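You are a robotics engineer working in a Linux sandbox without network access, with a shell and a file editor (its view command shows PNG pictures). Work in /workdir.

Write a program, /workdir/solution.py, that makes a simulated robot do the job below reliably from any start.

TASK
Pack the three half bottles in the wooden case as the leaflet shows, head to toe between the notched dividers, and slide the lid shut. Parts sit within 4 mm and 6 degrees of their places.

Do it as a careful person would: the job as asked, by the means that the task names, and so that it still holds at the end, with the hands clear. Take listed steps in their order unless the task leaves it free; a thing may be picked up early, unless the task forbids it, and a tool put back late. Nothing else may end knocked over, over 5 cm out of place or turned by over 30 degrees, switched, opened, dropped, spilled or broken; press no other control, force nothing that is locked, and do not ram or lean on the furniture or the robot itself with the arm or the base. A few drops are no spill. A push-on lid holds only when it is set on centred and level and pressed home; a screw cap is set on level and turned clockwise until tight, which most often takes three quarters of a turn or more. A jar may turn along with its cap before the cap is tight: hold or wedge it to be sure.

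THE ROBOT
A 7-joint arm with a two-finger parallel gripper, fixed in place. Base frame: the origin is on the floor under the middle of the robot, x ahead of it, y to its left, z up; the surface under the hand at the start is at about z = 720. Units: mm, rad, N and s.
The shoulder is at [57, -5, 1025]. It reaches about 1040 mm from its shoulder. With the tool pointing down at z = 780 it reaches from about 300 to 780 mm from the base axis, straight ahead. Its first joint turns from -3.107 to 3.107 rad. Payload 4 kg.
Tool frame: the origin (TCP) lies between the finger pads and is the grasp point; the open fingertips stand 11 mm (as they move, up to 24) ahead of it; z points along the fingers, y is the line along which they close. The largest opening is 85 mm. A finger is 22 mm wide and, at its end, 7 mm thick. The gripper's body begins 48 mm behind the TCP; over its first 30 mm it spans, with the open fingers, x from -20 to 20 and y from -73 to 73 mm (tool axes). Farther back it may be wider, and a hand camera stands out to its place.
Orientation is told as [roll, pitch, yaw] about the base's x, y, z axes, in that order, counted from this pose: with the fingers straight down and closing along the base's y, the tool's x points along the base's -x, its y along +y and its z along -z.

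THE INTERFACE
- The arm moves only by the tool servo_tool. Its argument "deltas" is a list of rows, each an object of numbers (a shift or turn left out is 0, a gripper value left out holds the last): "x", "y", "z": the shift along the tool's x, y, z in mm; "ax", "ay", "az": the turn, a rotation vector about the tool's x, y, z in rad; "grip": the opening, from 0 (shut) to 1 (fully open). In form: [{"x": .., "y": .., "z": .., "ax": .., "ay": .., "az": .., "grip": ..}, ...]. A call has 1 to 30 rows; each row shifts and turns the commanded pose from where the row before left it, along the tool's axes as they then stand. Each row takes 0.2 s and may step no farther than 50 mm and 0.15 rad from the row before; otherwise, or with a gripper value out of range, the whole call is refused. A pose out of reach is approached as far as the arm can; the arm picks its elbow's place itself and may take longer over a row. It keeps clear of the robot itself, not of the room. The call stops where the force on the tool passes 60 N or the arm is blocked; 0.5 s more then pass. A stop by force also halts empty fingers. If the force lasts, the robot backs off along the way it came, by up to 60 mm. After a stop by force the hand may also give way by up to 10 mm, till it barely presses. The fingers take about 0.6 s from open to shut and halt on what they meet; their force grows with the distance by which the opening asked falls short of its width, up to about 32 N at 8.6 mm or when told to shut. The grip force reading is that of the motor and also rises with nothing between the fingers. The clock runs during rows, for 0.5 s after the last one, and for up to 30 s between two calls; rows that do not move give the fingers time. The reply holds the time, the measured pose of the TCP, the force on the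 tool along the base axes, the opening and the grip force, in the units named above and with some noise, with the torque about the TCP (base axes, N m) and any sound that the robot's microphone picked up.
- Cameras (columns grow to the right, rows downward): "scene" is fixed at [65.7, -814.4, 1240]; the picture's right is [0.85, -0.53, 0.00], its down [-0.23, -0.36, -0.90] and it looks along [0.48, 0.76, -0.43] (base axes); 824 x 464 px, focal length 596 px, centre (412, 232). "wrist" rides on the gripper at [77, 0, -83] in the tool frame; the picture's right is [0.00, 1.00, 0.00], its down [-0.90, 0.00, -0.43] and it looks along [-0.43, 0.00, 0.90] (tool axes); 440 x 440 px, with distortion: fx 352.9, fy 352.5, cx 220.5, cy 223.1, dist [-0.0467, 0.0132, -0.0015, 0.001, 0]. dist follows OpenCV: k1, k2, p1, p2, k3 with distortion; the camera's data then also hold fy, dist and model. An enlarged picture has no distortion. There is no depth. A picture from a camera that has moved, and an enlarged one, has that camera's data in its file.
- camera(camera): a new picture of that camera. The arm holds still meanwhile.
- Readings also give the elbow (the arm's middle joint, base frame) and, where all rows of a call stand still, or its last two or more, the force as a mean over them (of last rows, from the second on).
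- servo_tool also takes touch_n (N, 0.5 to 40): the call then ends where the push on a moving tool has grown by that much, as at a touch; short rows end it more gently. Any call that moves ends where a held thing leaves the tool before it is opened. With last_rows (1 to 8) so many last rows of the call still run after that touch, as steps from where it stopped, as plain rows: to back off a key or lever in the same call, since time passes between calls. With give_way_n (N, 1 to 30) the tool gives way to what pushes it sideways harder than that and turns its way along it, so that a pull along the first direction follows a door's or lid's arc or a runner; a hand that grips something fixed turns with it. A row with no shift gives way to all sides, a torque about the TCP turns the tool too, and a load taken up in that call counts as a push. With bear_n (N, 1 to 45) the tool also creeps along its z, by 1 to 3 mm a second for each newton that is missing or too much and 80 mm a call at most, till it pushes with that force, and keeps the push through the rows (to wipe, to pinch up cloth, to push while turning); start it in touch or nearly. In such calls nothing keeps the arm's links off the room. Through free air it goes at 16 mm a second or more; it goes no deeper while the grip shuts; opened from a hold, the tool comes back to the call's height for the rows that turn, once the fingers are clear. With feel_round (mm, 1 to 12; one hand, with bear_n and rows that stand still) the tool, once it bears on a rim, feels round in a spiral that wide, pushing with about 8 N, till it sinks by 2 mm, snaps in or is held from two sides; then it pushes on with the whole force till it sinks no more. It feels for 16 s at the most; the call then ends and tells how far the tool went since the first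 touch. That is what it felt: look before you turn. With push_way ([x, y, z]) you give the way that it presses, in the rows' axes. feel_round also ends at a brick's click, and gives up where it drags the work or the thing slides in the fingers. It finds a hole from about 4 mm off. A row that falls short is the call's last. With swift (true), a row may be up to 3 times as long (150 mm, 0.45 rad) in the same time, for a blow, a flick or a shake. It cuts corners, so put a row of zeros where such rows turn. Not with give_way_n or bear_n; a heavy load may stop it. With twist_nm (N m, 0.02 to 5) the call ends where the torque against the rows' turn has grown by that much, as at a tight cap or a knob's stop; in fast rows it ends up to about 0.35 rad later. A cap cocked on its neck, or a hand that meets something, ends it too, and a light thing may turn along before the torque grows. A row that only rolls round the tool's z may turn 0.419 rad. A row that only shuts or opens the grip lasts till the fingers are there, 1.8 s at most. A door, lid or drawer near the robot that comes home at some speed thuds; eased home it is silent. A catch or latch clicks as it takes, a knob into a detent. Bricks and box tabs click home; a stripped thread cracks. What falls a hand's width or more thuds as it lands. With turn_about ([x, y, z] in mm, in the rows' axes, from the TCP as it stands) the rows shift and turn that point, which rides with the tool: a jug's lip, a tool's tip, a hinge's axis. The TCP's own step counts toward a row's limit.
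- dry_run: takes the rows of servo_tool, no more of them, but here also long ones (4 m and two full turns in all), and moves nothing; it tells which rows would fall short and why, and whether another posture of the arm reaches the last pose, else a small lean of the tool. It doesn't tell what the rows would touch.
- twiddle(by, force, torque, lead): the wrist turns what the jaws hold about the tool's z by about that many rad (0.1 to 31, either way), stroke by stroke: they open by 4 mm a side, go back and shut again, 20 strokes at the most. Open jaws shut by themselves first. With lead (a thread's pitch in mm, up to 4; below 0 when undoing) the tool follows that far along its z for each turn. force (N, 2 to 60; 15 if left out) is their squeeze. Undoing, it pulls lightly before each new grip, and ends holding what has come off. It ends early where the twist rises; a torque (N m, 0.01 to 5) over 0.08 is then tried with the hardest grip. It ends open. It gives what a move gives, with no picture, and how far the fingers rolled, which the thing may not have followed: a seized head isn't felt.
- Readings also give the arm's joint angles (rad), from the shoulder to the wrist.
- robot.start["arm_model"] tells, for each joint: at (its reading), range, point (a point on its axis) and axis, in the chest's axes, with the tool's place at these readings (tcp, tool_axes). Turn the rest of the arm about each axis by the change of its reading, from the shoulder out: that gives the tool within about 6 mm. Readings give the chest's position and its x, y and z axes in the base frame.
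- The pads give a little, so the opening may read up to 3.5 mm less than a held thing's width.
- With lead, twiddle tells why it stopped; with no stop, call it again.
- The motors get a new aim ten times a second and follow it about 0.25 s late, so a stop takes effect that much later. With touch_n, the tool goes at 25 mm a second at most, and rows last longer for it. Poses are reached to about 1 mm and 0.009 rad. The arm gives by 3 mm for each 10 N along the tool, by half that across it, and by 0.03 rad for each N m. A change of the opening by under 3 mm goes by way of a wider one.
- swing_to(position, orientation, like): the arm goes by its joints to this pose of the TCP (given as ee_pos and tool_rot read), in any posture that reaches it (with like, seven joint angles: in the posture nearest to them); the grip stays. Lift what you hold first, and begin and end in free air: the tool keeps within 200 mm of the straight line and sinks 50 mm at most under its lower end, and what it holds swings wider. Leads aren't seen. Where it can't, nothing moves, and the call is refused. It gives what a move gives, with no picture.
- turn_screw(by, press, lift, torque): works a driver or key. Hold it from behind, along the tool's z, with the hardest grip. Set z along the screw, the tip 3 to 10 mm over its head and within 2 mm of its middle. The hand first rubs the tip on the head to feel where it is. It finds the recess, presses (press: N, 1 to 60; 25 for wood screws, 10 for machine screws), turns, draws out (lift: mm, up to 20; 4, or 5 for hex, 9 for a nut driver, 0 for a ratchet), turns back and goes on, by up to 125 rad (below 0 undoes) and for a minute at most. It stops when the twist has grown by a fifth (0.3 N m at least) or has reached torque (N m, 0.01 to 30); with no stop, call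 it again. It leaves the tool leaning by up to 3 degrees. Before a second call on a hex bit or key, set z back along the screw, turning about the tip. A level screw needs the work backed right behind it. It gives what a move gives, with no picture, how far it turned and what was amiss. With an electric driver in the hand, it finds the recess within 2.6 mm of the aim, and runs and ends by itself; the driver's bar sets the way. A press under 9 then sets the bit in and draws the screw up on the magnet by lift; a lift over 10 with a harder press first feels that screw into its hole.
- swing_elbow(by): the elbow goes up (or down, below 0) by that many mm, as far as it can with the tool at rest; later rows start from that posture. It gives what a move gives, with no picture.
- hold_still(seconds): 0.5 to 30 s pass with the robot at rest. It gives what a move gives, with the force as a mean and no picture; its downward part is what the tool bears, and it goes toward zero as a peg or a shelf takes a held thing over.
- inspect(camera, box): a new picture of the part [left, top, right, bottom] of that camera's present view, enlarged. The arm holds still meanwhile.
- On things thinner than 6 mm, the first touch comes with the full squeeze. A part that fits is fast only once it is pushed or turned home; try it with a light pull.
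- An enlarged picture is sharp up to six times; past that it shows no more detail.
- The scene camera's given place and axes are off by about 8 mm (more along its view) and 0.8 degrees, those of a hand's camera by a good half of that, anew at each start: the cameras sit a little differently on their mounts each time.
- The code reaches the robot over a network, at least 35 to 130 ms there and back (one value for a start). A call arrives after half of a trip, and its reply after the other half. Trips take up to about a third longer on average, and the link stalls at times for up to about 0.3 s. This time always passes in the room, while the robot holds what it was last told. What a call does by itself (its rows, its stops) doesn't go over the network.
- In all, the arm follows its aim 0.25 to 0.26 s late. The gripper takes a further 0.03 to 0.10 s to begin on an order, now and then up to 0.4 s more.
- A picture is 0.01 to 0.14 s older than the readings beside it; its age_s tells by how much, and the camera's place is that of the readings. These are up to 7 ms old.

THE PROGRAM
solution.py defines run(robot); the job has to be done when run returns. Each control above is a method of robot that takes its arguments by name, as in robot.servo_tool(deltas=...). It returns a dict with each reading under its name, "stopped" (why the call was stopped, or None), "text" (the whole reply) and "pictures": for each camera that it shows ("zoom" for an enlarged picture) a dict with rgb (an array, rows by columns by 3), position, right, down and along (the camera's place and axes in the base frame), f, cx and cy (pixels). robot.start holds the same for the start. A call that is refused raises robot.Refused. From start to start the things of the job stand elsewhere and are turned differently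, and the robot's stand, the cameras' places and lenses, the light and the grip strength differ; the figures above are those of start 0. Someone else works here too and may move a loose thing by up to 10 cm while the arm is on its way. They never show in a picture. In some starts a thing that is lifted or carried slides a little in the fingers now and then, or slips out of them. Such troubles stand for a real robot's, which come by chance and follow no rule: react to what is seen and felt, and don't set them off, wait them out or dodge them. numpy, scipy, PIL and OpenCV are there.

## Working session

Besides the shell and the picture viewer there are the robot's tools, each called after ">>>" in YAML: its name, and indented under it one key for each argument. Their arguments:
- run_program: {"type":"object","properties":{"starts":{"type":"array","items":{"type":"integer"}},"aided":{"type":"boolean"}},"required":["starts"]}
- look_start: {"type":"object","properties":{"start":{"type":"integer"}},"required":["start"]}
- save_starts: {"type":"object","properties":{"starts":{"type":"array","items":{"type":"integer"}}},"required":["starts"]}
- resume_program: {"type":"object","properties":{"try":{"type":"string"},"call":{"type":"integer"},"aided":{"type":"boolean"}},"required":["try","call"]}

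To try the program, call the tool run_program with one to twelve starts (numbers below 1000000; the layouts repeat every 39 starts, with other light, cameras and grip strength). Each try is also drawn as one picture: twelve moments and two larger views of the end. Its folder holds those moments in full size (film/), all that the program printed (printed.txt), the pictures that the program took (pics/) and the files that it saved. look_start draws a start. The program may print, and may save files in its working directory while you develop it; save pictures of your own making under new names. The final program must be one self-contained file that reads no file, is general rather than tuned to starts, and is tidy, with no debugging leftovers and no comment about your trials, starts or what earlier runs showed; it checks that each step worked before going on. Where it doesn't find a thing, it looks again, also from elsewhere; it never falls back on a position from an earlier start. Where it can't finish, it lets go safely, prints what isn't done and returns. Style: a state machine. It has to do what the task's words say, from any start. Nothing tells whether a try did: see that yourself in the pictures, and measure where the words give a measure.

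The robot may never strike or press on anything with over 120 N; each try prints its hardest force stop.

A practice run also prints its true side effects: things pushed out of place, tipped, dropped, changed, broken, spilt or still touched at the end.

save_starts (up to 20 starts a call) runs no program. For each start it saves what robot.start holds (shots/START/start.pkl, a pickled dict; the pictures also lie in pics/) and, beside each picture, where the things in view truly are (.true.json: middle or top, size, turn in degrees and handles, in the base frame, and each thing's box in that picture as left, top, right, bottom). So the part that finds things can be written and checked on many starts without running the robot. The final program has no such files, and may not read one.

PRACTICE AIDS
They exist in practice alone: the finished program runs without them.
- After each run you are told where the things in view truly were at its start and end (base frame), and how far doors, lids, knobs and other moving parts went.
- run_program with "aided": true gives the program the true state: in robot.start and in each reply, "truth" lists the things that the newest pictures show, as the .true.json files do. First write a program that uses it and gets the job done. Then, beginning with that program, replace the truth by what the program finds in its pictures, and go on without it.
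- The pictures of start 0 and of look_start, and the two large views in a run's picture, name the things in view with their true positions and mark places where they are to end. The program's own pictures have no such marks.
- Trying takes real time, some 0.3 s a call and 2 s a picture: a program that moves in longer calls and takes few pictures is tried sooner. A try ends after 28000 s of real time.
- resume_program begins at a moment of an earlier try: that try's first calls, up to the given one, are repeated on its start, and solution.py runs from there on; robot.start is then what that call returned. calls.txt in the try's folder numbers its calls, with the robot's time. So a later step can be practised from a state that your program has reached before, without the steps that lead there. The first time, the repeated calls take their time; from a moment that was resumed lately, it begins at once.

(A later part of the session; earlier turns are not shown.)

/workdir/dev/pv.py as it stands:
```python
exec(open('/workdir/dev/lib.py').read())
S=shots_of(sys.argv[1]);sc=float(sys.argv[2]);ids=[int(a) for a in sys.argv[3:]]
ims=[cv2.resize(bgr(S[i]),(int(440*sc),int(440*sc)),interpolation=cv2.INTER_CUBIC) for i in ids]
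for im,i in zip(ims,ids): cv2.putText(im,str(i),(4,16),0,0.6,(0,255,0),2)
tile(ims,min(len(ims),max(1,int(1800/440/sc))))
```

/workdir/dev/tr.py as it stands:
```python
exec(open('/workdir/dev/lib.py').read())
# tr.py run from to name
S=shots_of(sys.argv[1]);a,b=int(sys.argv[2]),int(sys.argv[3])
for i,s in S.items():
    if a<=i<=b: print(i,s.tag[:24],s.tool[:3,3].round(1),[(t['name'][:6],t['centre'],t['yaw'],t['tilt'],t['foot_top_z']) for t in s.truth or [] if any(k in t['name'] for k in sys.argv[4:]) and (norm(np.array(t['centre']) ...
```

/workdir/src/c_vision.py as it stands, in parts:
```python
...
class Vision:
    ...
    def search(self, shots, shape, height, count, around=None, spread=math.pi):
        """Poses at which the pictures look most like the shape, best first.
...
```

```bash
cd /workdir && sed -n '478,522p;590,626p' runs/026_start65/dbg.txt | grep -v settle | sed -e 's/ q \[[^]]*\]//' -e 's/stopped in row \([0-9]*\): the force.*/TOUCH \1/' -e 's/  */ /g' | cut -c1-150; awk 'NR>620 && NR<1331' runs/026_start65/dbg.txt | grep -E "==|picture" | cut -c1-80
```

```text
 picture, call 151
== CARRY lower dark divider call 151 t 361.1 real 722 cpu 108
 send 152 t 363.1 [559.2 -24.3 889.9] [0.0, 0.255, 3.093] F [-0.1, 0.2, -0.6] T [-0.02, -0.04, -0.03] w 8.2 41.0 
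 send 153 t 364.3 [556.2 -23.3 896. ] [-0.002, 0.255, 3.093] F [0.3, -0.1, -0.3] T [0.0, -0.04, -0.01] w 8.2 41.0 
 send 154 t 366.3 [562.2 26.9 894.6] [0.005, 0.251, 3.087] F [1.3, -0.7, -0.2] T [-0.01, 0.01, 0.03] w 8.2 40.9 
== SLOT_DIVIDER lower dark divider call 154 t 366.3 real 729 cpu 108
 picture, call 155
 fit lower dark divider [538.4 28.1 865.3] yaw -3.16 tilt [-0.1 -0.3] share 0.85/48 wk 0.97 d [ 0. -0. -0.] [ 0. -0. -0.]
 fit case [543.6 108.2 720. ] yaw 86.86 tilt [0. 0.] share 0.99/108 wk 0.97 d [0.3 0.1 0. ] [0. 0. 0.]
 send 156 t 367.6 [561.4 40.9 894.5] [0.005, 0.251, 3.089] F [1.0, 0.5, -0.5] T [0.01, 0.0, -0.02] w 8.2 40.6 
 send 157 t 368.4 [563.9 40.6 894.2] [0.005, 0.251, 3.087] F [0.7, -0.1, -0.8] T [0.0, -0.04, -0.04] w 8.2 41.1 
 send 158 t 373.8 [563.5 40.5 864.8] [0.005, 0.253, 3.087] F [-1.0, -0.9, 1.0] T [0.0, -0.06, 0.0] w 8.2 40.4 TOUCH 24
 levelled [ 0.5 -0.6 -0.4] [-0.3 0. -0.1]
 send 159 t 375.1 [562.3 28. 869.3] [0.0, 0.255, 3.088] F [0.1, 0.2, -0.6] T [-0.02, -0.01, 0.04] w 8.2 41.2 
 picture, call 160
 fit lower dark divider [539.2 29.2 840.8] yaw -3.20 tilt [0.2 0.1] share 0.98/48 wk 0.97 d [ 0.3 -0. -0. ] [0. 0. 0.]
 fit case [543.7 108.3 720. ] yaw 86.86 tilt [0. 0.] share 0.99/69 wk 0.97 d [ 0.1 -0.2 0. ] [0. 0. 0.]
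 send 161 t 376.1 [562.6 26.1 869.8] [-0.003, 0.256, 3.086] F [0.2, 0.7, -0.7] T [0.01, -0.03, 0.03] w 8.2 40.9 
 send 162 t 376.9 [562.2 27.5 867.7] [-0.003, 0.256, 3.086] F [-0.2, -0.1, -0.7] T [0.01, 0.0, 0.0] w 8.2 40.3 
 send 163 t 379.3 [562.2 27.3 860.1] [-0.003, 0.258, 3.088] F [-1.2, 0.8, 0.3] T [0.01, 0.0, 0.01] w 8.2 40.5 TOUCH 10
 send 164 t 380.7 [562.2 27.4 860.2] [-0.003, 0.258, 3.086] F [-0.9, -0.1, -0.2] T [-0.01, -0.02, -0.01] w 8.2 40.6 
 send 165 t 381.8 [561.7 27.6 859.1] [-0.003, 0.267, 3.086] F [0.6, -0.9, -1.1] T [0.02, -0.02, 0.02] w 8.2 40.7 TOUCH 3
 send 166 t 382.9 [561.7 27.3 857.9] [-0.003, 0.276, 3.087] F [0.3, -0.1, -0.2] T [-0.01, 0.0, 0.02] w 8.2 40.3 TOUCH 3
 send 167 t 383.9 [561.6 27.4 857. ] [-0.003, 0.278, 3.087] F [0.3, 0.0, 1.0] T [0.02, 0.0, 0.06] w 8.2 40.8 TOUCH 3
 entry off -0.3 pushed 0.0 rubs 3
!! it does not go down the slots
== RECOVER lower dark divider call 167 t 383.9 real 756 cpu 108
 picture, call 168
== PUT_BACK lower dark divider call 168 t 383.9 real 758 cpu 108
 send 169 t 386.8 [561.4 27.5 899.1] [-0.005, 0.276, 3.086] F [0.2, -0.7, -0.3] T [0.01, 0.04, -0.01] w 8.2 40.7 
 send 170 t 389.6 [ 488.2 163.4 1029.6] [-0.002, 0.347, 3.142] F [0.2, 0.0, -0.5] T [0.01, 0.01, -0.01] w 8.2 40.7 
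 picture, call 171
 send 172 t 392.0 [ 452. -0.7 1051.3] [0.004, 0.002, -3.138] F [0.4, 0.7, -0.2] T [0.02, -0.02, 0.01] w 8.2 40.3 
 untwist 173 t 396.0 [ 451.9 -1.1 1051.1] [0.004, 0.002, -3.138] F [0.2, 0.5, -1.3] T [0.03, -0.01, -0.02] w 8.2 40.7 
 send 174 t 398.2 [ 488.2 54. 1030.9] [-0.002, 0.352, 3.142] F [0.3, 0.3, -1.8] T [0.05, 0.0, -0.02] w 8.2 40.8 
 picture, call 175
 fit case [544. 107.5 720. ] yaw 86.99 tilt [0. 0.] share 0.95/583 wk 0.88 d [-0.7 -0.3 0. ] [0. 0. 0.1]
 send 176 t 401.2 [560.1 -23.9 894.7] [-0.002, 0.253, 3.088] F [0.2, -0.1, 0.0] T [0.0, -0.02, 0.02] w 8.2 40.5 
 send 215 t 469.9 [562.4 -23.7 891.8] [-0.005, 0.25, 3.084] F [-0.8, -0.3, -0.1] T [0.02, 0.0, 0.02] w 8.1 41.1 
 send 216 t 471.1 [563. -24.1 896.3] [-0.005, 0.25, 3.084] F [-0.2, 0.3, 0.1] T [-0.02, -0.02, -0.02] w 8.1 40.3 
 send 217 t 473.1 [562.9 25.9 895.7] [0.002, 0.248, 3.089] F [0.4, 0.3, 0.6] T [-0.03, -0.02, 0.0] w 8.1 41.0 
== SLOT_DIVIDER lower dark divider call 217 t 473.1 real 867 cpu 112
 picture, call 218
 fit lower dark divider [539.6 26.5 865.8] yaw -3.10 tilt [-0.1 -0.1] share 0.83/48 wk 0.97 d [-0. -0.2 -0. ] [0. 0. 0.]
 fit case [544.2 107.5 720. ] yaw 86.97 tilt [0. 0.] share 0.99/108 wk 0.97 d [-0.4 -0.1 0. ] [0. 0. 0.]
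 send 219 t 474.4 [562.7 40.9 895.8] [0.002, 0.248, 3.089] F [-0.3, 0.1, 0.9] T [-0.03, -0.03, 0.02] w 8.1 40.9 
 send 220 t 479.4 [564. 40.8 866.6] [0.002, 0.25, 3.089] F [-0.1, 0.3, 0.3] T [0.01, -0.04, -0.01] w 8.1 40.7 TOUCH 23
 levelled [0.4 0.2 0.7] [-0.1 -0. -0. ]
 send 221 t 480.8 [563.5 26.4 871.7] [0.002, 0.248, 3.089] F [0.2, 0.4, -0.7] T [0.01, -0.03, 0.01] w 8.1 40.7 
 picture, call 222
 fit lower dark divider [540.1 27.3 841.4] yaw -3.08 tilt [-0.1 -0.1] share 0.83/48 wk 0.52 d [0.2 0.1 0. ] [ 0. -0. 0.]
 fit case [544.1 107.5 720. ] yaw 86.97 tilt [0. 0.] share 0.97/72 wk 0.95 d [0.1 0.1 0. ] [0. 0. 0.]
 send 223 t 481.7 [563.6 26.5 870.7] [0.002, 0.248, 3.089] F [-0.4, 0.3, -0.3] T [0.04, -0.02, 0.0] w 8.1 41.0 
 send 224 t 482.5 [563.3 26.5 869.3] [0.002, 0.248, 3.089] F [0.5, 0.1, -0.7] T [0.0, 0.01, 0.02] w 8.1 40.9 
 send 225 t 484.7 [563.3 26.5 864. ] [0.002, 0.258, 3.089] F [0.6, 0.9, -0.1] T [0.02, 0.03, 0.01] w 8.1 40.3 TOUCH 9
 send 226 t 486.1 [563.3 26.5 863.9] [0.002, 0.258, 3.089] F [-0.2, 0.4, 0.0] T [0.0, 0.0, -0.02] w 8.1 40.7 
 entry off 0.4 pushed -0.0 rubs 0
!! it does not go down the slots
== RECOVER lower dark divider call 226 t 486.1 real 886 cpu 112
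 picture, call 227
== PUT_BACK lower dark divider call 227 t 486.1 real 888 cpu 112
 send 228 t 488.5 [563.8 26.9 898.4] [0.002, 0.258, 3.089] F [0.3, 0.3, -0.2] T [0.04, -0.01, 0.0] w 8.1 40.2 
 send 229 t 491.3 [ 490.1 162.8 1029.7] [-0.004, 0.346, 3.138] F [0.7, -0.5, -0.1] T [0.04, 0.0, -0.01] w 0.0 30.8 
!! it left the fingers
== RECOVER lower dark divider call 229 t 491.3 real 894 cpu 112
 picture, call 230
 send 231 t 493.0 [ 490.1 162.8 1029.6] [-0.004, 0.346, 3.138] F [0.1, 0.3, 0.0] T [0.04, 0.04, 0.02] w 84.7 0.0 
== CHECK lower dark divider call 231 t 493.0 real 897 cpu 112
 send 232 t 494.1 [ 488.7 162.9 1030.6] [0.002, 0.353, 3.14] F [0.7, -0.1, -0.5] T [0.0, 0.0, -0.02] w 84.7 0.0 
 picture, call 233
== RECOVER lower dark divider call 229 t 491.3 real 894 cpu 112
      picture, call 230
== CHECK lower dark divider call 231 t 493.0 real 897 cpu 112
      picture, call 233
      picture, call 235
== FIND lower dark divider call 235 t 496.4 real 903 cpu 112
== SEARCH lower dark divider call 235 t 496.4 real 903 cpu 112
      picture, call 237
      picture, call 239
      picture, call 241
      picture, call 243
      picture, call 245
      picture, call 247
      picture, call 249
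      picture, call 251
      picture, call 253
      picture, call 255
      picture, call 257
      picture, call 259
== PLAN lower dark divider call 259 t 610.0 real 1763 cpu 602
```

```bash
cd /workdir && cat > /tmp/st.py <<'E'
import glob,re,collections,sys,math
import numpy as np
rows=[]
for f in sorted(glob.glob('/workdir/runs/%s_*/dbg.txt'%sys.argv[1])):
    L=open(f).read().split('\n');way=None;prev=None;cnt=collections.Counter()
    for i,l in enumerate(L):
        if l.startswith('== PICK'): name=' '.join(l.split()[2:4]);cnt[name]+=1
        if ' way SLOT' in l: way=l
        m=re.search(r'entry off (\S+) pushed (\S+) rubs (\d+)',l)
        if m:
            stuck=L[i+1].startswith('!!')
            j=i
            while 'picture' not in L[j]: j-=1
            sends=[k for k in L[j:i] if 'send' in k]
            g=re.search(r'\[(.*?)\]',way).group(1).split()
            rows.append((f.split('/')[3],name,cnt[name],float(m.group(1)),float(m.group(2)),int(m.group(3)),stuck,sends,g))
print(len(rows),'first',sum(r[2]==1 for r in rows),sum(r[2]==1 and r[6] for r in rows),'later',sum(r[2]>1 for r in rows),sum(r[2]>1 and r[6] for r in rows))
for name in ('lower dark','lower pale','upper dark','upper pale'):
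    R=[r for r in rows if r[1]==name];print(name,len(R),sum(r[6] for r in R),'pushed mean %.2f sd %.2f'%(np.mean([r[4] for r in R]),np.std([r[4] for r in R])),'rubs',sum(r[5]>0 for r in R))
for r in rows:
    if r[6]:
        print(r[:6],r[8][0])
        k0=[n for n,k in enumerate(r[7]) if 'stopped' in k]
        for k in r[7][max(0,(k0[0] if k0 else len(r[7])-2)-1):][:4]:
            m=re.search(r't \S+ (\[.*?\]) (\[.*?\]) F (\[.*?\]) T (\[.*?\])',k);print('     ',*m.groups(),'TOUCH' if 'stopped' in k else '')
E
python3 /tmp/st.py '02[0-6]' | cut -c1-130 | head -120
```

```text
207 first 106 2 later 101 7
lower dark 70 5 pushed mean 0.29 sd 0.46 rubs 1
lower pale 60 0 pushed mean 0.27 sd 0.42 rubs 0
upper dark 40 2 pushed mean 0.28 sd 0.39 rubs 1
upper pale 37 2 pushed mean 0.41 sd 0.46 rubs 1
('023_start11', 'upper dark', 4, 0.6, -0.3, 3) -36.
      [654.1  78.  868.8] [0.002, 0.246, 3.035] [0.0, 0.6, 0.4] [0.03, 0.01, 0.01] 
      [653.7  78.2 861.8] [0.002, 0.252, 3.035] [0.2, -0.5, 0.8] [0.01, 0.01, -0.03] TOUCH
      [653.8  78.4 862.3] [0.002, 0.253, 3.035] [-0.2, -0.2, -0.5] [0.02, 0.0, -0.06] 
      [653.3  78.6 858.5] [0.001, 0.26, 3.033] [0.0, 0.2, 0.1] [-0.04, -0.02, 0.0] TOUCH
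('023_start13', 'upper pale', 2, 1.0, 0.8, 0) -36.
      [687.3 -87.8 869.2] [-0.002, 0.244, 3.096] [0.0, -0.1, -0.5] [0.01, -0.03, 0.03] 
      [688.  -87.6 862.9] [-0.002, 0.232, 3.096] [0.8, 0.4, 0.1] [-0.01, 0.08, 0.01] TOUCH
      [688.1 -87.5 863.2] [-0.002, 0.234, 3.096] [-0.2, -0.4, -0.4] [-0.03, -0.03, 0.0] 
('023_start6', 'upper pale', 1, 0.1, 0.4, 0) 36.
      [591.4 -26.7 869.9] [0.0, 0.25, 3.079] [0.6, -0.5, -1.0] [-0.01, 0.01, 0.04] 
      [591.9 -27.  863.6] [0.0, 0.256, 3.079] [0.3, 0.1, -0.2] [-0.02, 0.04, -0.01] TOUCH
      [591.8 -27.  863.4] [0.0, 0.256, 3.08] [0.0, -0.3, -0.3] [0.0, 0.0, -0.01] 
('024_start19', 'lower dark', 1, -0.8, 1.2, 0) 23.5
      [666.4 124.  869.8] [-0.002, 0.253, 3.131] [0.3, 0.0, 0.3] [0.0, 0.0, -0.01] 
      [667.7 123.9 859.5] [0.0, 0.234, 3.131] [1.2, 0.2, 1.7] [0.0, 0.26, 0.0] 
      [667.6 124.  859.6] [0.0, 0.236, 3.131] [1.1, -0.1, 1.7] [0.02, 0.19, -0.01] 
('024_start19', 'lower dark', 2, 0.1, -0.0, 0) 23.5
      [668.3 124.1 869.9] [0.001, 0.253, 3.133] [0.1, 0.0, -0.4] [-0.01, 0.02, 0.01] 
      [668.2 124.8 864.8] [0.0, 0.253, 3.131] [-1.2, 0.8, 1.0] [0.01, -0.1, -0.02] TOUCH
      [668.3 124.9 865. ] [0.0, 0.253, 3.133] [-0.7, -0.2, 0.4] [-0.01, -0.02, 0.01] 
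('025_start0', 'upper dark', 4, -0.4, -0.5, 0) -36.
      [643.8  35.6 862. ] [-0.004, 0.249, -1.613] [-1.1, -0.5, -0.4] [0.0, 0.03, 0.01] 
      [644.2  35.1 860.3] [0.0, 0.248, -1.612] [-0.6, 0.0, 0.2] [0.03, 0.0, 0.0] TOUCH
      [644.2  35.1 860.3] [0.0, 0.248, -1.612] [0.5, -0.7, 0.0] [0.0, 0.02, 0.0] 
('026_start65', 'lower dark', 4, -0.3, 0.0, 3) 23.5
      [562.2  27.5 867.7] [-0.003, 0.256, 3.086] [-0.2, -0.1, -0.7] [0.01, 0.0, 0.0] 
      [562.2  27.3 860.1] [-0.003, 0.258, 3.088] [-1.2, 0.8, 0.3] [0.01, 0.0, 0.01] TOUCH
      [562.2  27.4 860.2] [-0.003, 0.258, 3.086] [-0.9, -0.1, -0.2] [-0.01, -0.02, -0.01] 
      [561.7  27.6 859.1] [-0.003, 0.267, 3.086] [0.6, -0.9, -1.1] [0.02, -0.02, 0.02] TOUCH
('026_start65', 'lower dark', 5, 0.4, -0.0, 0) 23.5
      [563.3  26.5 869.3] [0.002, 0.248, 3.089] [0.5, 0.1, -0.7] [0.0, 0.01, 0.02] 
      [563.3  26.5 864. ] [0.002, 0.258, 3.089] [0.6, 0.9, -0.1] [0.02, 0.03, 0.01] TOUCH
      [563.3  26.5 863.9] [0.002, 0.258, 3.089] [-0.2, 0.4, 0.0] [0.0, 0.0, -0.02] 
('026_start68', 'lower dark', 4, -0.0, -1.5, 0) 23.5
      [636.6  -8.3 870.2] [0.0, 0.248, 1.605] [-0.2, 0.2, 0.5] [0.03, -0.02, 0.0] 
      [636.4  -6.7 864.7] [-0.001, 0.255, 1.607] [0.4, 0.7, -0.3] [0.0, -0.02, -0.01] TOUCH
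      [636.7  -6.8 864.8] [-0.001, 0.255, 1.606] [-0.3, 0.7, 0.0] [0.0, -0.01, 0.01] 
```

```bash
cd /workdir && awk 'NR>1318 && NR<1345' runs/026_start65/dbg.txt | sed -e 's/ q \[[^]]*\]//' -e 's/  */ /g' | cut -c1-150; grep -E "fit upper dark" runs/026_start65/dbg.txt | head -8 | cut -c1-150; python3 dev/tr.py 026_start65 233 259 wide | cut -c1-250; python3 dev/pv.py 026_start65 0.8 233 237 239 241 243 245 247 249 251 259
```

```text
 fit upper dark divider [447.9 401.5 738.1] yaw 89.84 tilt [0.5 2.8] share 0.50/204 wk 0.35 d [ 1.6 -1.9 -7.9] [ 3.2 -0.6 -0.1]
 fit upper dark divider [449.9 399.9 746. ] yaw 89.95 tilt [-0.1 -0.4] share 0.95/313 wk 0.78 d [-0. -0. 4.] [-0. -0. -0.]
 fit upper dark divider [449.9 399.9 746. ] yaw 89.95 tilt [-0.1 -0.4] share 0.95/313 wk 0.78 d [ 0. -0. -4.] [-0. -0. -0.]
 fit upper dark divider [447.8 400.2 745.1] yaw 89.94 tilt [ -0.1 -17.4] share 0.53/333 wk 0.34 d [ 0.3 2.3 -0.3] [-3. -0. -0.]
 fit upper dark divider [451. 400. 744.9] yaw 89.92 tilt [-0.2 19.5] share 0.44/385 wk 0.28 d [ 0.2 -1.3 -0.8] [ 6. 0.1 -0.1]
 fit upper dark divider [453.8 395.9 751.4] yaw 90.54 tilt [ 4.9 -0.8] share 0.27/279 wk 0.24 d [-4. 0.1 5.4] [-0.4 -5. 0.5]
 fit upper dark divider [447.9 401.5 738.1] yaw 89.84 tilt [0.5 2.8] share 0.50/204 wk 0.35 d [ 1.6 -1.9 -7.9] [ 3.2 -0.6 -0.1]
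 fit upper dark divider [449.9 399.9 746. ] yaw 89.95 tilt [-0.1 -0.4] share 0.95/313 wk 0.78 d [-0. -0. 4.] [-0. 0. -0.]
 fit upper dark divider [449.9 399.9 746. ] yaw 89.95 tilt [-0.1 -0.4] share 0.95/313 wk 0.78 d [ 0. -0. -4.] [-0. -0. -0.]
 fit upper dark divider [447.8 400.2 745.1] yaw 89.94 tilt [ -0.1 -17.4] share 0.53/333 wk 0.34 d [ 0.3 2.3 -0.3] [-3. -0. -0.]
 fit upper dark divider [451. 400. 744.9] yaw 89.92 tilt [-0.2 19.5] share 0.44/385 wk 0.28 d [ 0.2 -1.3 -0.8] [ 6. 0.1 -0.1]
== PLAN lower dark divider call 259 t 610.0 real 1763 cpu 602
== PICK lower dark divider call 259 t 610.0 real 1782 cpu 621
 way SET_ASIDE cost 0.80 [-29.5 -0. -28.2] z [ 0.08 -0. -1. ] [-0.34 -0.34 -0.88] to [ 616.8 -205.7 770.6] yaw -44.98 tilt [ 0. 27.5]
 send 260 t 642.6 [445.1 332. 883. ] [0.078, -0.005, -1.567] F [0.6, 0.0, -0.5] T [0.01, -0.01, -0.01] w 84.7 0.1 
 send 261 t 644.0 [445.1 332. 883.1] [0.078, -0.005, -1.567] F [0.2, -0.1, -0.8] T [0.02, 0.02, -0.01] w 24.4 0.1 
 picture, call 262
 fit lower dark divider [451.6 361.6 742.8] yaw 89.96 tilt [-0.3 4.7] share 0.87/46 wk 0.00 d [-0. 0.1 3. ] [-0. -0.2 -0. ]
 send 263 t 648.6 [446.4 332.2 796.9] [0.08, -0.002, -1.573] F [0.2, 0.1, -0.5] T [0.02, -0.02, -0.03] w 24.4 0.1 
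 settle 0 [ 0.8 -0.1 -0.9] [ 0. -1. 2.]
 send 264 t 649.4 [446.4 332.3 795.8] [0.08, -0.002, -1.573] F [-0.2, -0.8, -0.4] T [0.05, 0.01, -0.01] w 24.4 0.0 
 settle 1 [ 0.8 -0.2 0.2] [ 0. -1. 2.]
 send 265 t 652.2 [449.3 332.2 773.3] [0.08, -0.002, -1.573] F [-0.4, -1.1, 0.1] T [-0.02, 0.0, 0.03] w 24.4 0.2 
 settle 0 [-0.3 -0.1 0.7] [ 0. -1. 2.]
 send 266 t 653.8 [448.2 332.3 773.7] [0.075, -0.002, -1.569] F [-2.2, -0.2, 1.2] T [0.05, 0.09, 0.06] w 7.9 40.8 
 picture, call 267
    fit upper dark divider [450.  399.9 745. ] yaw 89.93 tilt [0. 0.] share 0.94/158 wk 0.83 d [2.  2.2 0. ] [ 0.   0.  -0.8]
    fit upper dark divider [ 457.8 -198.3  745. ] yaw 89.83 tilt [0. 0.] share 0.73/159 wk 0.50 d [-1.3 -0.6  0. ] [ 0.   0.  -0.9]
    fit upper dark divider [449.9 367.9 745. ] yaw 89.98 tilt [0. 0.] share 0.82/148 wk 0.00 d [0.  2.3 0. ] [ 0.   0.  -0.8]
    fit upper dark divider [449.9 352.4 745. ] yaw 90.02 tilt [0. 0.] share 0.82/147 wk 0.42 d [6.9 2.2 0. ] [ 0.   0.  -0.7]
    fit upper dark divider [ 458. -177.  745.] yaw 89.80 tilt [0. 0.] share 0.70/159 wk 0.00 d [ 0.  -0.7 -0. ] [0.  0.  1.8]
    fit upper dark divider [ 419.3 -200.2  745. ] yaw 86.93 tilt [0. 0.] share 0.42/139 wk 0.40 d [-3.1 -2.1 -0. ] [ 0.   0.  -1.1]
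    fit upper dark divider [449.9 399.9 746. ] yaw 89.95 tilt [-0.1 -0.4] share 0.95/313 wk 0.78 d [-0.  0.  1.] [-0.4  0.1  0. ]
    fit upper dark divider [449.9 399.9 746. ] yaw 89.95 tilt [-0.1 -0.4] share 0.95/313 wk 0.78 d [-0.  0.  1.] [-0.4  0.1  0. ]
233 CHECK lower dark divider [ 488.2  163.  1030.2] []
235 CHECK lower dark divider [ 487.2   50.9 1030.1] []
237 SEARCH lower dark divide [ 430.4  121.3 1057.7] []
239 SEARCH lower dark divide [ 343.   173.4 1035.2] []
241 SEARCH lower dark divide [ 456.2  162.5 1063.7] []
243 SEARCH lower dark divide [ 427.7  205.1 1057.5] []
245 SEARCH lower dark divide [ 427.     7.6 1057.6] []
247 SEARCH lower dark divide [ 398.2   60.6 1054.7] []
249 SEARCH lower dark divide [ 455.3   48.4 1063.5] []
251 SEARCH lower dark divide [ 426.6   92.1 1057.6] []
253 SEARCH lower dark divide [ 426.9  308.9 1058.7] []
255 SEARCH lower dark divide [ 320.3  350.  1021. ] []
257 SEARCH lower dark divide [ 454.2  348.5 1063.2] []
259 SEARCH lower dark divide [ 428.6  392.5 1057.3] []
```

View /tmp/a.png

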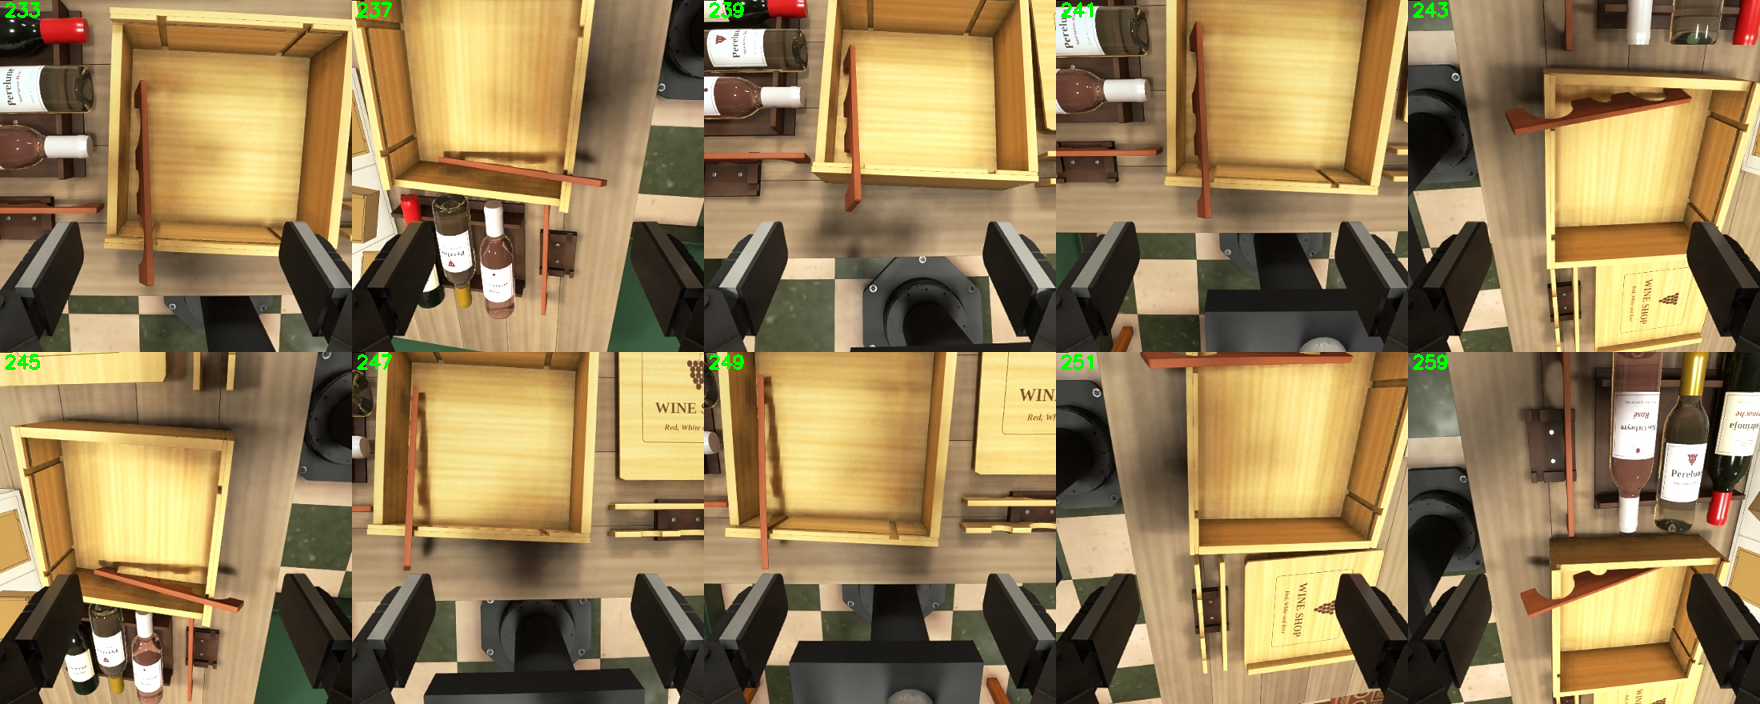

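```bash
cd /workdir && sed -n '70,128p;160,262p' src/c_vision.py
```

```text
def finger_boxes(opening):
    """Boxes in the tool's frame that enclose the fingers and their links."""
    half, tip = opening / 2, tip_reach(opening)
    boxes = []
    for low, high in (((-13, half - 2, tip - 40), (13, half + 14, tip + 2)),
                      ((-21, half - 3, -90), (21, half + 35, tip - 36))):
        boxes += [(low, high), ((low[0], -high[1], low[2]), (high[0], -low[1], high[2]))]
    return boxes


# ---------------------------------------------------------------- what the parts look like

def edge(start, end, inward, spacing=5.0):
    """Points along a straight edge: rows of place, direction and the way onto its lit face."""
    start, end = np.array(start, float), np.array(end, float)
    count = max(1, round(norm(end - start) / spacing))
    places = start + np.outer((np.arange(count) + 0.5) / count, end - start)
    direction = (end - start) / norm(end - start)
    return np.c_[places, np.tile(direction, (count, 1)), np.tile(inward, (count, 1))]


def shrunk(low, high, by=0.3):
    return np.array(low, float) + by, np.array(high, float) - by


class Solid:
    """Boxes (pairs of corners) that the hand has to keep out of."""

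    def __init__(self, solids):
        self.solids = solids

    def distances(self, points):
        """How far each of the points keeps from them."""
        return np.min([np.linalg.norm(points - np.clip(points, low, high), axis=1) for low, high in self.solids], axis=0)

    def distance(self, points):
        return self.distances(points).min()


class Shape(Solid):
    """A part's sharp edges, and the boxes by which it hides things."""

    layer = "pale"
    symmetry = 1
    posture = np.eye(4)
    plane = lowest = 0.0

    def __init__(self, edges, boxes, solids=None):
        super().__init__(solids or boxes)
        self.points, self.boxes = np.vstack(edges), boxes

    def edges(self, eye):
        return self.points[~behind_boxes(eye, self.points[:, :3], self.boxes)]

    def outline(self):
        """The edges by which the part is searched for: those that lie in one level plane in its posture."""
        return self.points[np.abs(self.points[:, 2] - self.plane) < 1.0]


class DividerShape(Shape):
    """A standing divider: dark ones have two wide notches, pale ones have one."""

    symmetry = 2
    plane = lowest = DIVIDER_HALF_HEIGHT

    def __init__(self, layer, notches_up):
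        self.layer, self.notches_up = layer, notches_up
        outer, middle = (BODY_NOTCH, NECK_NOTCH) if layer == "dark" else (NECK_NOTCH, BODY_NOTCH)
        self.notches = [(-NOTCH_PITCH, outer), (0.0, middle), (NOTCH_PITCH, outer)]
        self.land = (middle + NOTCH_PITCH - outer) / 2
        end, half, top = DIVIDER_HALF_LENGTH - 0.3, DIVIDER_HALF_THICK, DIVIDER_HALF_HEIGHT
        stops = [-end, *(x + s * r for x, r in self.notches for s in (-1, 1) if notches_up), end]
        edges = []
        for start, stop in zip(stops[::2], stops[1::2]):
            edges += [edge((start + 2, s * half, top), (stop - 2, s * half, top), -s * Y, 4.0) for s in (-1, 1)]
            edges += [edge((x, -2.5, top), (x, 2.5, top), s * X, 1.0) for x, s in ((start, 1), (stop, -1))]
        if notches_up:
            edges += [arc(np.array([x, s * half, top]), r, -Z, X, np.linspace(-0.9, 0.9, round(r / 2.5)), -s * Y)
                      for x, r in self.notches for s in (-1, 1)]
        super().__init__(edges, [shrunk((-end, -half, -top), (end, half, -11.5 if notches_up else top))],
                         [((-end, -half, -top), (end, half, top))])


class FallenDividerShape(Shape):
    """A divider in any pose: the outlines of both its faces. It is searched for tipped over by an angle."""

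    layer = "colour"

    def __init__(self, standing, tipped):
        self.posture = turned(X, tipped)
        self.plane = DIVIDER_HALF_THICK * math.sin(tipped)
        self.lowest = self.plane + DIVIDER_HALF_HEIGHT * abs(math.cos(tipped))
        end, half, top = DIVIDER_HALF_LENGTH - 0.5, DIVIDER_HALF_THICK, DIVIDER_HALF_HEIGHT
        up = Z if standing.notches_up else -Z
        stops = [-end, *(x + s * r for x, r in standing.notches for s in (-1, 1)), end]
        edges = []
        for face in (half * Y, -half * Y):
            edges.append(edge(face - top * up - (end - 4) * X, face - top * up + (end - 4) * X, up, 8.0))
            edges += [edge(face + s * end * X - 15 * up, face + s * end * X + 15 * up, -s * X) for s in (-1, 1)]
            edges += [edge(face + top * up + (start + 2) * X, face + top * up + (stop - 2) * X, -up)
                      for start, stop in zip(stops[::2], stops[1::2])]
            for x, radius in standing.notches:
                centre = face + top * up + x * X
                edges.append(arc(centre, radius, -up, X, np.linspace(-1.35, 1.35, round(radius / 2)), up))
                edges[-1][:, 6:] = (edges[-1][:, :3] - centre) / radius
        super().__init__(edges, standing.boxes, standing.solids)

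    def edges(self, eye):
        toward = eye - self.points[:, :3]
        toward /= np.linalg.norm(toward, axis=1, keepdims=True)
        on_face = toward[:, 1] * np.sign(self.points[:, 1]) > 0.2
        on_rim = (toward * self.points[:, 6:]).sum(1) < -0.35
        return self.points[on_face | on_rim]

    def outline(self):
        rows = self.points[self.points[:, 1] > 0]
        return (rows.reshape(-1, 3) @ self.posture[:3, :3].T).reshape(-1, 9)


class LidShape(Shape):
    plane = LID_THICK

    def __init__(self):
        a, b, top = LID_HALF_X, LID_HALF_Y, LID_THICK
        inner, half = a - BATTEN_WIDTH, BATTEN_HALF_LENGTH
        edges = [edge((-a, 6 - b, top), (-a, b - 6, top), X),
                 edge((a, 2 - half, BATTEN_TOP), (a, half - 2, BATTEN_TOP), -X),
                 edge((inner, 2 - half, BATTEN_TOP), (inner, half - 2, BATTEN_TOP), X)]
        for s in (-1, 1):
            edges.append(edge((10 - a, s * b, top), (inner - 5, s * b, top), -s * Y))
            edges.append(edge((inner + 2, s * half, BATTEN_TOP), (a - 2, s * half, BATTEN_TOP), -s * Y, 3.0))
        super().__init__(edges, [shrunk((-a, -b, 0), (a, b, top)), shrunk((inner, -half, 0), (a, half, BATTEN_TOP))])

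    def outline(self):
        rows = self.points[self.points[:, 6] <= 0]
        return np.vstack([rows, self.points[self.points[:, 0] == -LID_HALF_X]])


class BottleShape(Shape):
    """A lying bottle: its silhouette, and the rims of its label and its capsule."""

    layer = "colour"
    PROFILE = np.array([(-113, 30), (26, 30), (33, 28.8), (40, 26.2), (46, 22.5), (52, 18), (57, 15.3),
                        (64, 14.3), (117, 14.6)])
    LABEL, CAPSULE = (-70.8, 9.0), (65.0, 119.5)
    lowest = BOTTLE_RADIUS

    def __init__(self):
        super().__init__([self.outline()], [((-120, -25, -25), (35, 25, 25)), ((35, -13, -13), (120, 13, 13))],
                         [((-120, -30, -30), (35, 30, 30)), ((35, -15, -15), (120, 15, 15))])

    def distance(self, points):
        points = points[np.argsort(np.hypot(points[:, 1], points[:, 2]) + np.maximum(np.abs(points[:, 0]) - 120, 0))[:200]]
        x, radial = points[:, :1], np.hypot(points[:, 1:2], points[:, 2:])
        stations = np.linspace(-BOTTLE_HALF_LENGTH, BOTTLE_HALF_LENGTH, 81)
        return np.hypot(x - stations, np.maximum(radial - np.interp(stations, *self.PROFILE.T), 0)).min()

    def edges(self, eye):
        distance = math.hypot(eye[1], eye[2])
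        toward = np.array([0, eye[1], eye[2]]) / distance
        across = np.cross(X, toward)
        x = np.r_[np.arange(-112, 28, 5.0), np.arange(30, 64, 5.0), np.arange(68, 117, 2.5)]
```

```bash
cd /workdir && sed -n '262,460p' src/c_vision.py
```

```text
        x = np.r_[np.arange(-112, 28, 5.0), np.arange(30, 64, 5.0), np.arange(68, 117, 2.5)]
        radius = np.interp(x, *self.PROFILE.T)
        slope = (np.interp(x + 2, *self.PROFILE.T) - np.interp(x - 2, *self.PROFILE.T)) / 4
        cos = np.clip((radius + slope * (eye[0] - x)) / distance, -0.9, 0.9)[:, None]
        rows = []
        for s in (-1, 1):
            outward = cos * toward + s * np.sqrt(1 - cos ** 2) * across
            rows.append(np.c_[x[:, None] * X + radius[:, None] * outward, X + slope[:, None] * outward, -outward])
        for x, radius, count in [*((x, BOTTLE_RADIUS, 16) for x in self.LABEL), (self.CAPSULE[0], 14.4, 10)]:
            rows.append(arc(x * X, radius, toward, across, np.linspace(-0.9, 0.9, count), X))
        tip_side = toward if eye[0] < BOTTLE_HALF_LENGTH else -toward
        rows.append(arc(self.CAPSULE[1] * X, 13.7, tip_side, across, np.linspace(-0.8, 0.8, 8), X))
        return np.vstack(rows)

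    def outline(self):
        return self.edges(np.array([0, 0, 1e4]))


# ---------------------------------------------------------------- finding and fitting

LEVEL = (0, 1, 5)
UPRIGHT = (0, 1, 2, 5)
FREE = (0, 1, 2, 3, 4, 5)


class Fit:
    """A part's pose, how many of its edge points are in view, and the share of them that bears the pose out.

    The weakest share counts only the edges that hold the pose in its least supported direction.
    """

    def __init__(self, place, seen, share=0.0, weakest=0.0):
        self.pose, self.seen, self.share, self.weakest = place, seen, share, weakest

    @property
    def merit(self):
        return math.sqrt(self.seen) * (0.7 * self.share + 0.3 * self.weakest - 0.5)


class Vision:
    """Finds the parts in wrist pictures, and learns how the camera really sits on the hand."""

    def __init__(self):
        self.mount = np.eye(4)
        self.wood = np.ones(3)  # the case's colour, against which others are told apart in any light

    def camera(self, shot):
        return shot.told @ self.mount

    def pixels(self, shot, points):
        return shot.project(carried(inverse(self.camera(shot)), points))

    def in_view(self, shot, points, others=()):
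        """Which points are in the picture and hidden neither by the fingers nor by other parts."""
        eye = self.camera(shot)[:3, 3]
        clear = shot.inside(self.pixels(shot, points))
        for boxes, place in [(finger_boxes(shot.opening), shot.tool), *others]:
            back = inverse(place)
            clear &= ~behind_boxes(carried(back, eye), carried(back, points), boxes)
        return clear

    def match_edges(self, shot, shape, place, reach, others=()):
        """For each edge point in view: the nearest fitting edge in the picture, within reach (mm)."""
        eye = carried(inverse(place), self.camera(shot)[:3, 3])
        rows = shape.edges(eye)
        rows = rows[self.in_view(shot, carried(place, rows[:, :3]), others)]
        if not len(rows):
            return rows[:, :3], np.zeros((0, 2)), np.zeros((0, 2)), np.zeros(0), np.zeros(0)
        at, ahead, within = (self.pixels(shot, carried(place, rows[:, :3] + offset))
                             for offset in (0, 0.5 * rows[:, 3:6], 0.5 * rows[:, 6:9]))
        along = (ahead - at) / np.maximum(np.linalg.norm(ahead - at, axis=1, keepdims=True), 1e-9)
        normal = along[:, ::-1] * (1, -1)
        normal *= np.where(((within - at) * normal).sum(1) < 0, -1, 1)[:, None]
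        scale = shot.focal[0] / np.linalg.norm(rows[:, :3] - eye, axis=1)
        radius = np.maximum(reach * scale, 2.0)
        steps = np.arange(-math.ceil(radius.max()) - 2, math.ceil(radius.max()) + 2.1, 0.5)
        grid = (at[:, None, None] + steps[None, :, None, None] * normal[:, None, None]
                + np.array([-1.2, 0, 1.2])[None, None, :, None] * along[:, None, None])
        profile = sample(shot.layer(shape.layer), grid).mean(2)
        slope = 2 * ndimage.gaussian_filter1d(profile, 1.4, axis=1, order=1, mode="nearest")
        rise = np.linalg.norm(slope if shape.layer == "colour" else np.maximum(slope, 0), axis=2)
        peak = (rise >= np.roll(rise, 1, 1)) & (rise > np.roll(rise, -1, 1)) & (np.abs(steps) <= radius[:, None])
        merit = np.where(peak, np.minimum(rise, 12) * np.exp(-(steps / radius[:, None]) ** 2), 0)
        best = np.clip(merit.argmax(1), 1, len(steps) - 2)
        each = np.arange(len(rows))
        before, strength, after = (rise[each, best + k] for k in (-1, 0, 1))
        offset = steps[best] + 0.25 * (before - after) / np.minimum(before - 2 * strength + after, -1e-6)
        found = (merit.max(1) > 0) & (strength > 1.5)
        weight = np.where(found, np.clip(strength / 6, 0, 1), 0)
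        return rows[:, :3], at + np.where(found, offset, 0)[:, None] * normal, normal, weight, scale

    def fit(self, shots, shape, place, freedom=LEVEL, reaches=(6, 3, 1.5, 1), others=(), calibrate=False):
        """Move a part's pose, and if asked the camera's mount, until its edges lie on the pictures'.

        The freedom names shifts along and turns about level axes that head the way the part does.
        """
        freedom = list(freedom)
        size = np.array([1, 1, 1, 0.005, 0.005, 0.005])
        misses = weights = np.zeros(0)
        for reach in reaches:
            matches = [self.match_edges(shot, shape, place, reach, others) for shot in shots]
            weights = np.concatenate([match[3] for match in matches])
            if np.count_nonzero(weights) < 12:
                return Fit(place, len(weights))
            scales = np.concatenate([match[4] for match in matches])

            def changed(step):
                move = np.zeros(6)
                move[freedom] = step[:len(freedom)]
                move *= size
                remount = step[len(freedom):-1] * size if calibrate else np.zeros(6)
                level = pose(place[:3, 3], yaw_of(place) * Z)
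                return (level @ pose(move[:3], move[3:]) @ inverse(level) @ place,
                        self.mount @ pose(remount[:3], remount[3:]))

            def miss(step):
                moved, mount = changed(step)
                return step[-1] + np.concatenate([
                    ((shot.project(carried(inverse(shot.told @ mount) @ moved, points)) - found) * normal).sum(1)
                    for shot, (points, found, normal, _, _) in zip(shots, matches)])

            step = np.zeros(len(freedom) + 6 * calibrate + 1)
            start = miss(step)
            slopes = np.stack([(miss(1e-3 * unit) - start) / 1e-3 for unit in np.eye(len(step))], 1)
            damping = np.diag(np.r_[np.full(len(step) - 1, 0.01), 20.0])
            for tolerance in np.geomspace(1.0, 0.25, 8):
                misses = start + slopes @ step
                trust = weights / (1 + (misses / np.maximum(tolerance * reach * scales, 0.4)) ** 2) ** 2
                step = -np.linalg.solve(slopes.T @ (trust[:, None] * slopes) + damping, slopes.T @ (trust * start))
            misses = miss(step)
            place, self.mount = changed(step)
        good = (weights > 0) & (np.abs(misses) < np.maximum(0.7 * scales, 0.9))
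        holds = slopes[:, [k for k, axis in enumerate(freedom) if axis < 2]] ** 2
        return Fit(place, len(good), good.mean(), min(good @ holds / (holds.sum(0) + 1), default=1.0))

    def edge_field(self, shots, layer, points):
        """Over level grids of points: how strongly, and which way, edges run there in all the pictures."""
        field, cover = np.zeros(points.shape[:-1], np.complex64), np.zeros(points.shape[:-1], np.float32)
        for shot, (level, grid) in itertools.product(shots, enumerate(points)):
            flat = sample(shot.layer(layer), self.pixels(shot, grid))
            slope = (ndimage.gaussian_filter(flat, (0.8, 0.8, 0), order=(0, 1, 0))
                     + 1j * ndimage.gaussian_filter(flat, (0.8, 0.8, 0), order=(1, 0, 0)))
            slope, noise = ((slope ** 2).sum(2), 12) if layer == "colour" else (slope[..., 0], 4)
            weight = ndimage.binary_erosion(self.in_view(shot, grid), iterations=2)
            field[level] += weight * slope / (np.abs(slope) + noise)
            cover[level] += weight
        return ndimage.gaussian_filter(field / np.maximum(cover, 1 if len(points) == 1 else 2), (0, 0.6, 0.6))

    def search(self, shots, shape, height, count, around=None, spread=math.pi):
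        """Poses at which the pictures look most like the shape, best first.

        They are level and at the height; or they lie around a given pose, from that height up, tilted and
        turned against that pose by no more than a spread.
        """
        yaws = np.arange(0, 2 * math.pi / shape.symmetry, 0.048 if around is None else 0.06)
        if around is None:
            eyes = np.array([self.camera(shot)[:2, 3] for shot in shots])
            low, high, cell, levels, tilts = eyes.min(0) - 420, eyes.max(0) + 420, (2.5, 2.5, 8), 1, [0.0]
        else:
            low, high, cell, levels = around[:2, 3] - 250, around[:2, 3] + 250, (3.2, 3.2, 8), 20
            yaws = yaws[np.abs(wrapped(2 * (yaws - yaw_of(around)))) <= 2 * spread]
            tilts = [tilt for tilt in np.arange(-5, 6) * 0.14 if abs(tilt) <= spread]
        size = [levels, *(fft.next_fast_len(int(n)) for n in (high - low)[::-1] / cell[0])]
        points = np.stack(np.indices(size)[::-1], -1) * cell + np.r_[low, height + shape.plane]
        spectrum = fft.fftn(self.edge_field(shots, shape.layer, points))
        outline = shape.outline()
        places = outline[:, :3] - shape.plane * Z
        normals = 1j * (outline[:, 3] + 1j * outline[:, 4])
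        normals *= np.sign(normals.real * outline[:, 6] + normals.imag * outline[:, 7]) / np.abs(normals)
        peaks = []
        for yaw, tilt in itertools.product(yaws, tilts):
            turn = turned(Z, yaw) @ turned(Y, tilt)
            template = np.zeros(size, np.complex64)
            cells = np.round(carried(turn, places) / cell).astype(int)[:, ::-1] % size
            np.add.at(template, tuple(cells.T), (normals * np.exp(1j * yaw)) ** (2 if shape.layer == "colour" else 1))
            score = fft.ifftn(spectrum * np.conj(fft.fftn(template))).real / len(places)
            lowest = int(110 * abs(math.sin(tilt)) / cell[2])
            best = np.ascontiguousarray(score[lowest:].max(0))
            tops = (best >= cv2.dilate(best, np.ones((9, 9), np.uint8))) & (best > max(0.1, 0.5 * best.max()))
            for row, column in np.argwhere(tops):
                middle = points[lowest + score[lowest:, row, column].argmax(), row, column] - shape.plane * turn[:3, 2]
                peaks.append((best[row, column], middle, yaw, turn))
        chosen = []
        for _, middle, yaw, turn in sorted(peaks, key=lambda peak: -peak[0]):
            if all(norm((middle - other[:3, 3]) * (1, 1, 0.5)) > 12
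                   or abs(wrapped(shape.symmetry * (yaw - yaw_of(other)))) > 0.4 for other in chosen):
                chosen.append(shifted(turn, middle))
                if len(chosen) == count:
                    break
        return [place @ shape.posture for place in chosen]

    def colour(self, shots, place, points):
        """The median colour at points of a part, divided by the wood's; None where too few of them are in view."""
        points = carried(place, points)
        colours = np.vstack([sample(shot.rgb, self.pixels(shot, points[self.in_view(shot, points)])) for shot in shots])
        return (np.median(colours, axis=0) + 1) / self.wood if len(colours) >= 8 else None
```

```bash
cd /workdir && awk 'NR>626 && NR<900' runs/026_start65/dbg.txt | grep "fit lower" | awk '{for(i=1;i<=NF;i++) if($i=="share"){split($(i+1),a,"/"); if(a[1]>0.6) print}}' | sed -e 's/  */ /g' | cut -c1-110 | sort -t' ' -k15 | uniq | head -30
```

```text
 fit lower dark divider [532.7 -28.5 800.7] yaw -3.02 tilt [-0. 41.5] share 0.62/200 wk 0.27 d [-1.2 1.9 1.3] 
 fit lower dark divider [493.6 203. 783.3] yaw 3.16 tilt [-17.8 -7.1] share 0.62/402 wk 0.31 d [-0.4 -0.1 -5.2
 fit lower dark divider [532.2 -28.4 800.6] yaw -3.05 tilt [-0.1 41.1] share 0.63/200 wk 0.34 d [-1.7 1.7 1.3]
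 fit lower dark divider [493.9 203.9 782.8] yaw 3.15 tilt [-17.8 -9.4] share 0.63/402 wk 0.40 d [ 0.1 -1. 3.3]
 fit lower dark divider [450.2 324.1 745.5] yaw 89.96 tilt [0.3 0.5] share 0.64/223 wk 0.60 d [-1.5 -0.6 -6.5]
 fit lower dark divider [450.1 324.1 745.5] yaw 89.97 tilt [0.3 0.5] share 0.64/225 wk 0.60 d [ 0.1 -0.1 -4.1]
 fit lower dark divider [450.1 324.1 745.4] yaw 89.96 tilt [0.3 0.2] share 0.65/210 wk 0.61 d [-0. -0.1 -4. ] 
 fit lower dark divider [450.1 324.1 745.4] yaw 89.97 tilt [0.3 0.2] share 0.65/215 wk 0.60 d [ 0. -0.1 4. ] [
 fit lower dark divider [450.1 324.1 745.4] yaw 89.97 tilt [0.3 0.4] share 0.65/221 wk 0.60 d [-0.1 -0. 4.1] [
 fit lower dark divider [494.2 204.1 782.7] yaw 3.15 tilt [-17.8 -9.9] share 0.65/396 wk 0.42 d [ 0. -3.6 -3. 
 fit lower dark divider [450.1 324. 745.4] yaw 89.97 tilt [0.3 0.2] share 0.66/210 wk 0.61 d [-0. 0.1 -4. ] [-
 fit lower dark divider [494.3 204.3 782.6] yaw 3.15 tilt [-17.8 -10.3] share 0.66/379 wk 0.44 d [ 0.2 -0.1 -4
 fit lower dark divider [494.4 204.2 782.6] yaw 3.15 tilt [-17.8 -10.1] share 0.66/390 wk 0.46 d [ 0.2 -0.1 4.
 fit lower dark divider [450.2 324.1 745.4] yaw 89.97 tilt [0.3 0.5] share 0.67/201 wk 0.64 d [-0.1 0. -3.9] [
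 fit lower dark divider [450.2 324.1 745.4] yaw 89.97 tilt [0.3 0.6] share 0.67/202 wk 0.64 d [-0. 0.2 3.9] [-
 fit lower dark divider [542.9 -25.4 758.5] yaw -3.13 tilt [-0.1 40.4] share 0.71/133 wk 0.32 d [-0.8 7.3 1.6]
 fit lower dark divider [449.6 403.3 741.1] yaw 90.07 tilt [-0.3 1.1] share 0.78/76 wk 0.01 d [0.4 3.1 4.5] [ 
 fit lower dark divider [450.6 364.4 745.6] yaw 89.95 tilt [0.3 1.5] share 0.80/164 wk 0.02 d [ 0.3 -0.2 -6.6]
 fit lower dark divider [450.3 367.8 745.5] yaw 89.96 tilt [0.3 0.8] share 0.84/164 wk 0.16 d [ 3.7 -0.5 -6.5]
 fit lower dark divider [450.4 392.8 745.7] yaw 89.96 tilt [0.3 0.9] share 0.86/171 wk 0.09 d [12.8 -0.5 -6.7]
 fit lower dark divider [450.2 393. 745.6] yaw 89.96 tilt [0.3 0.4] share 0.90/159 wk 0.01 d [12.9 -0.7 -6.6] 
 fit lower dark divider [495.1 208. 782.9] yaw 3.16 tilt [-17.8 -20.3] share 0.91/360 wk 0.71 d [1. 0.2 0.1] [
 fit lower dark divider [450.6 402.8 745.7] yaw 89.94 tilt [0.2 1.6] share 0.93/141 wk 0.00 d [ 0. 0.1 -4.1] [
 fit lower dark divider [450.9 402.4 745.6] yaw 89.94 tilt [0.2 2.5] share 0.93/142 wk 0.00 d [ 3.2 0.1 -6.6] 
 fit lower dark divider [450.5 402.8 745.6] yaw 89.94 tilt [0.2 1.2] share 0.93/144 wk 0.25 d [ 3.6 -0.3 -6.6]
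 fit lower dark divider [495.2 208. 783.2] yaw 3.19 tilt [-17.7 -20.6] share 0.93/447 wk 0.77 d [ 0. -0. -4.] 
 fit lower dark divider [495.2 208. 783.2] yaw 3.19 tilt [-17.7 -20.6] share 0.93/447 wk 0.77 d [ 0. -0.1 -4.2
 fit lower dark divider [495.2 208. 783.2] yaw 3.19 tilt [-17.7 -20.6] share 0.93/447 wk 0.77 d [ 0. -0.1 3.8]
 fit lower dark divider [495.2 208. 783.2] yaw 3.19 tilt [-17.7 -20.6] share 0.93/447 wk 0.77 d [-0. -0. 4.] [
 fit lower dark divider [450.6 401.7 745.7] yaw 89.95 tilt [0.2 1.7] share 0.94/142 wk 0.00 d [-1.2 0.2 4. ] [
```

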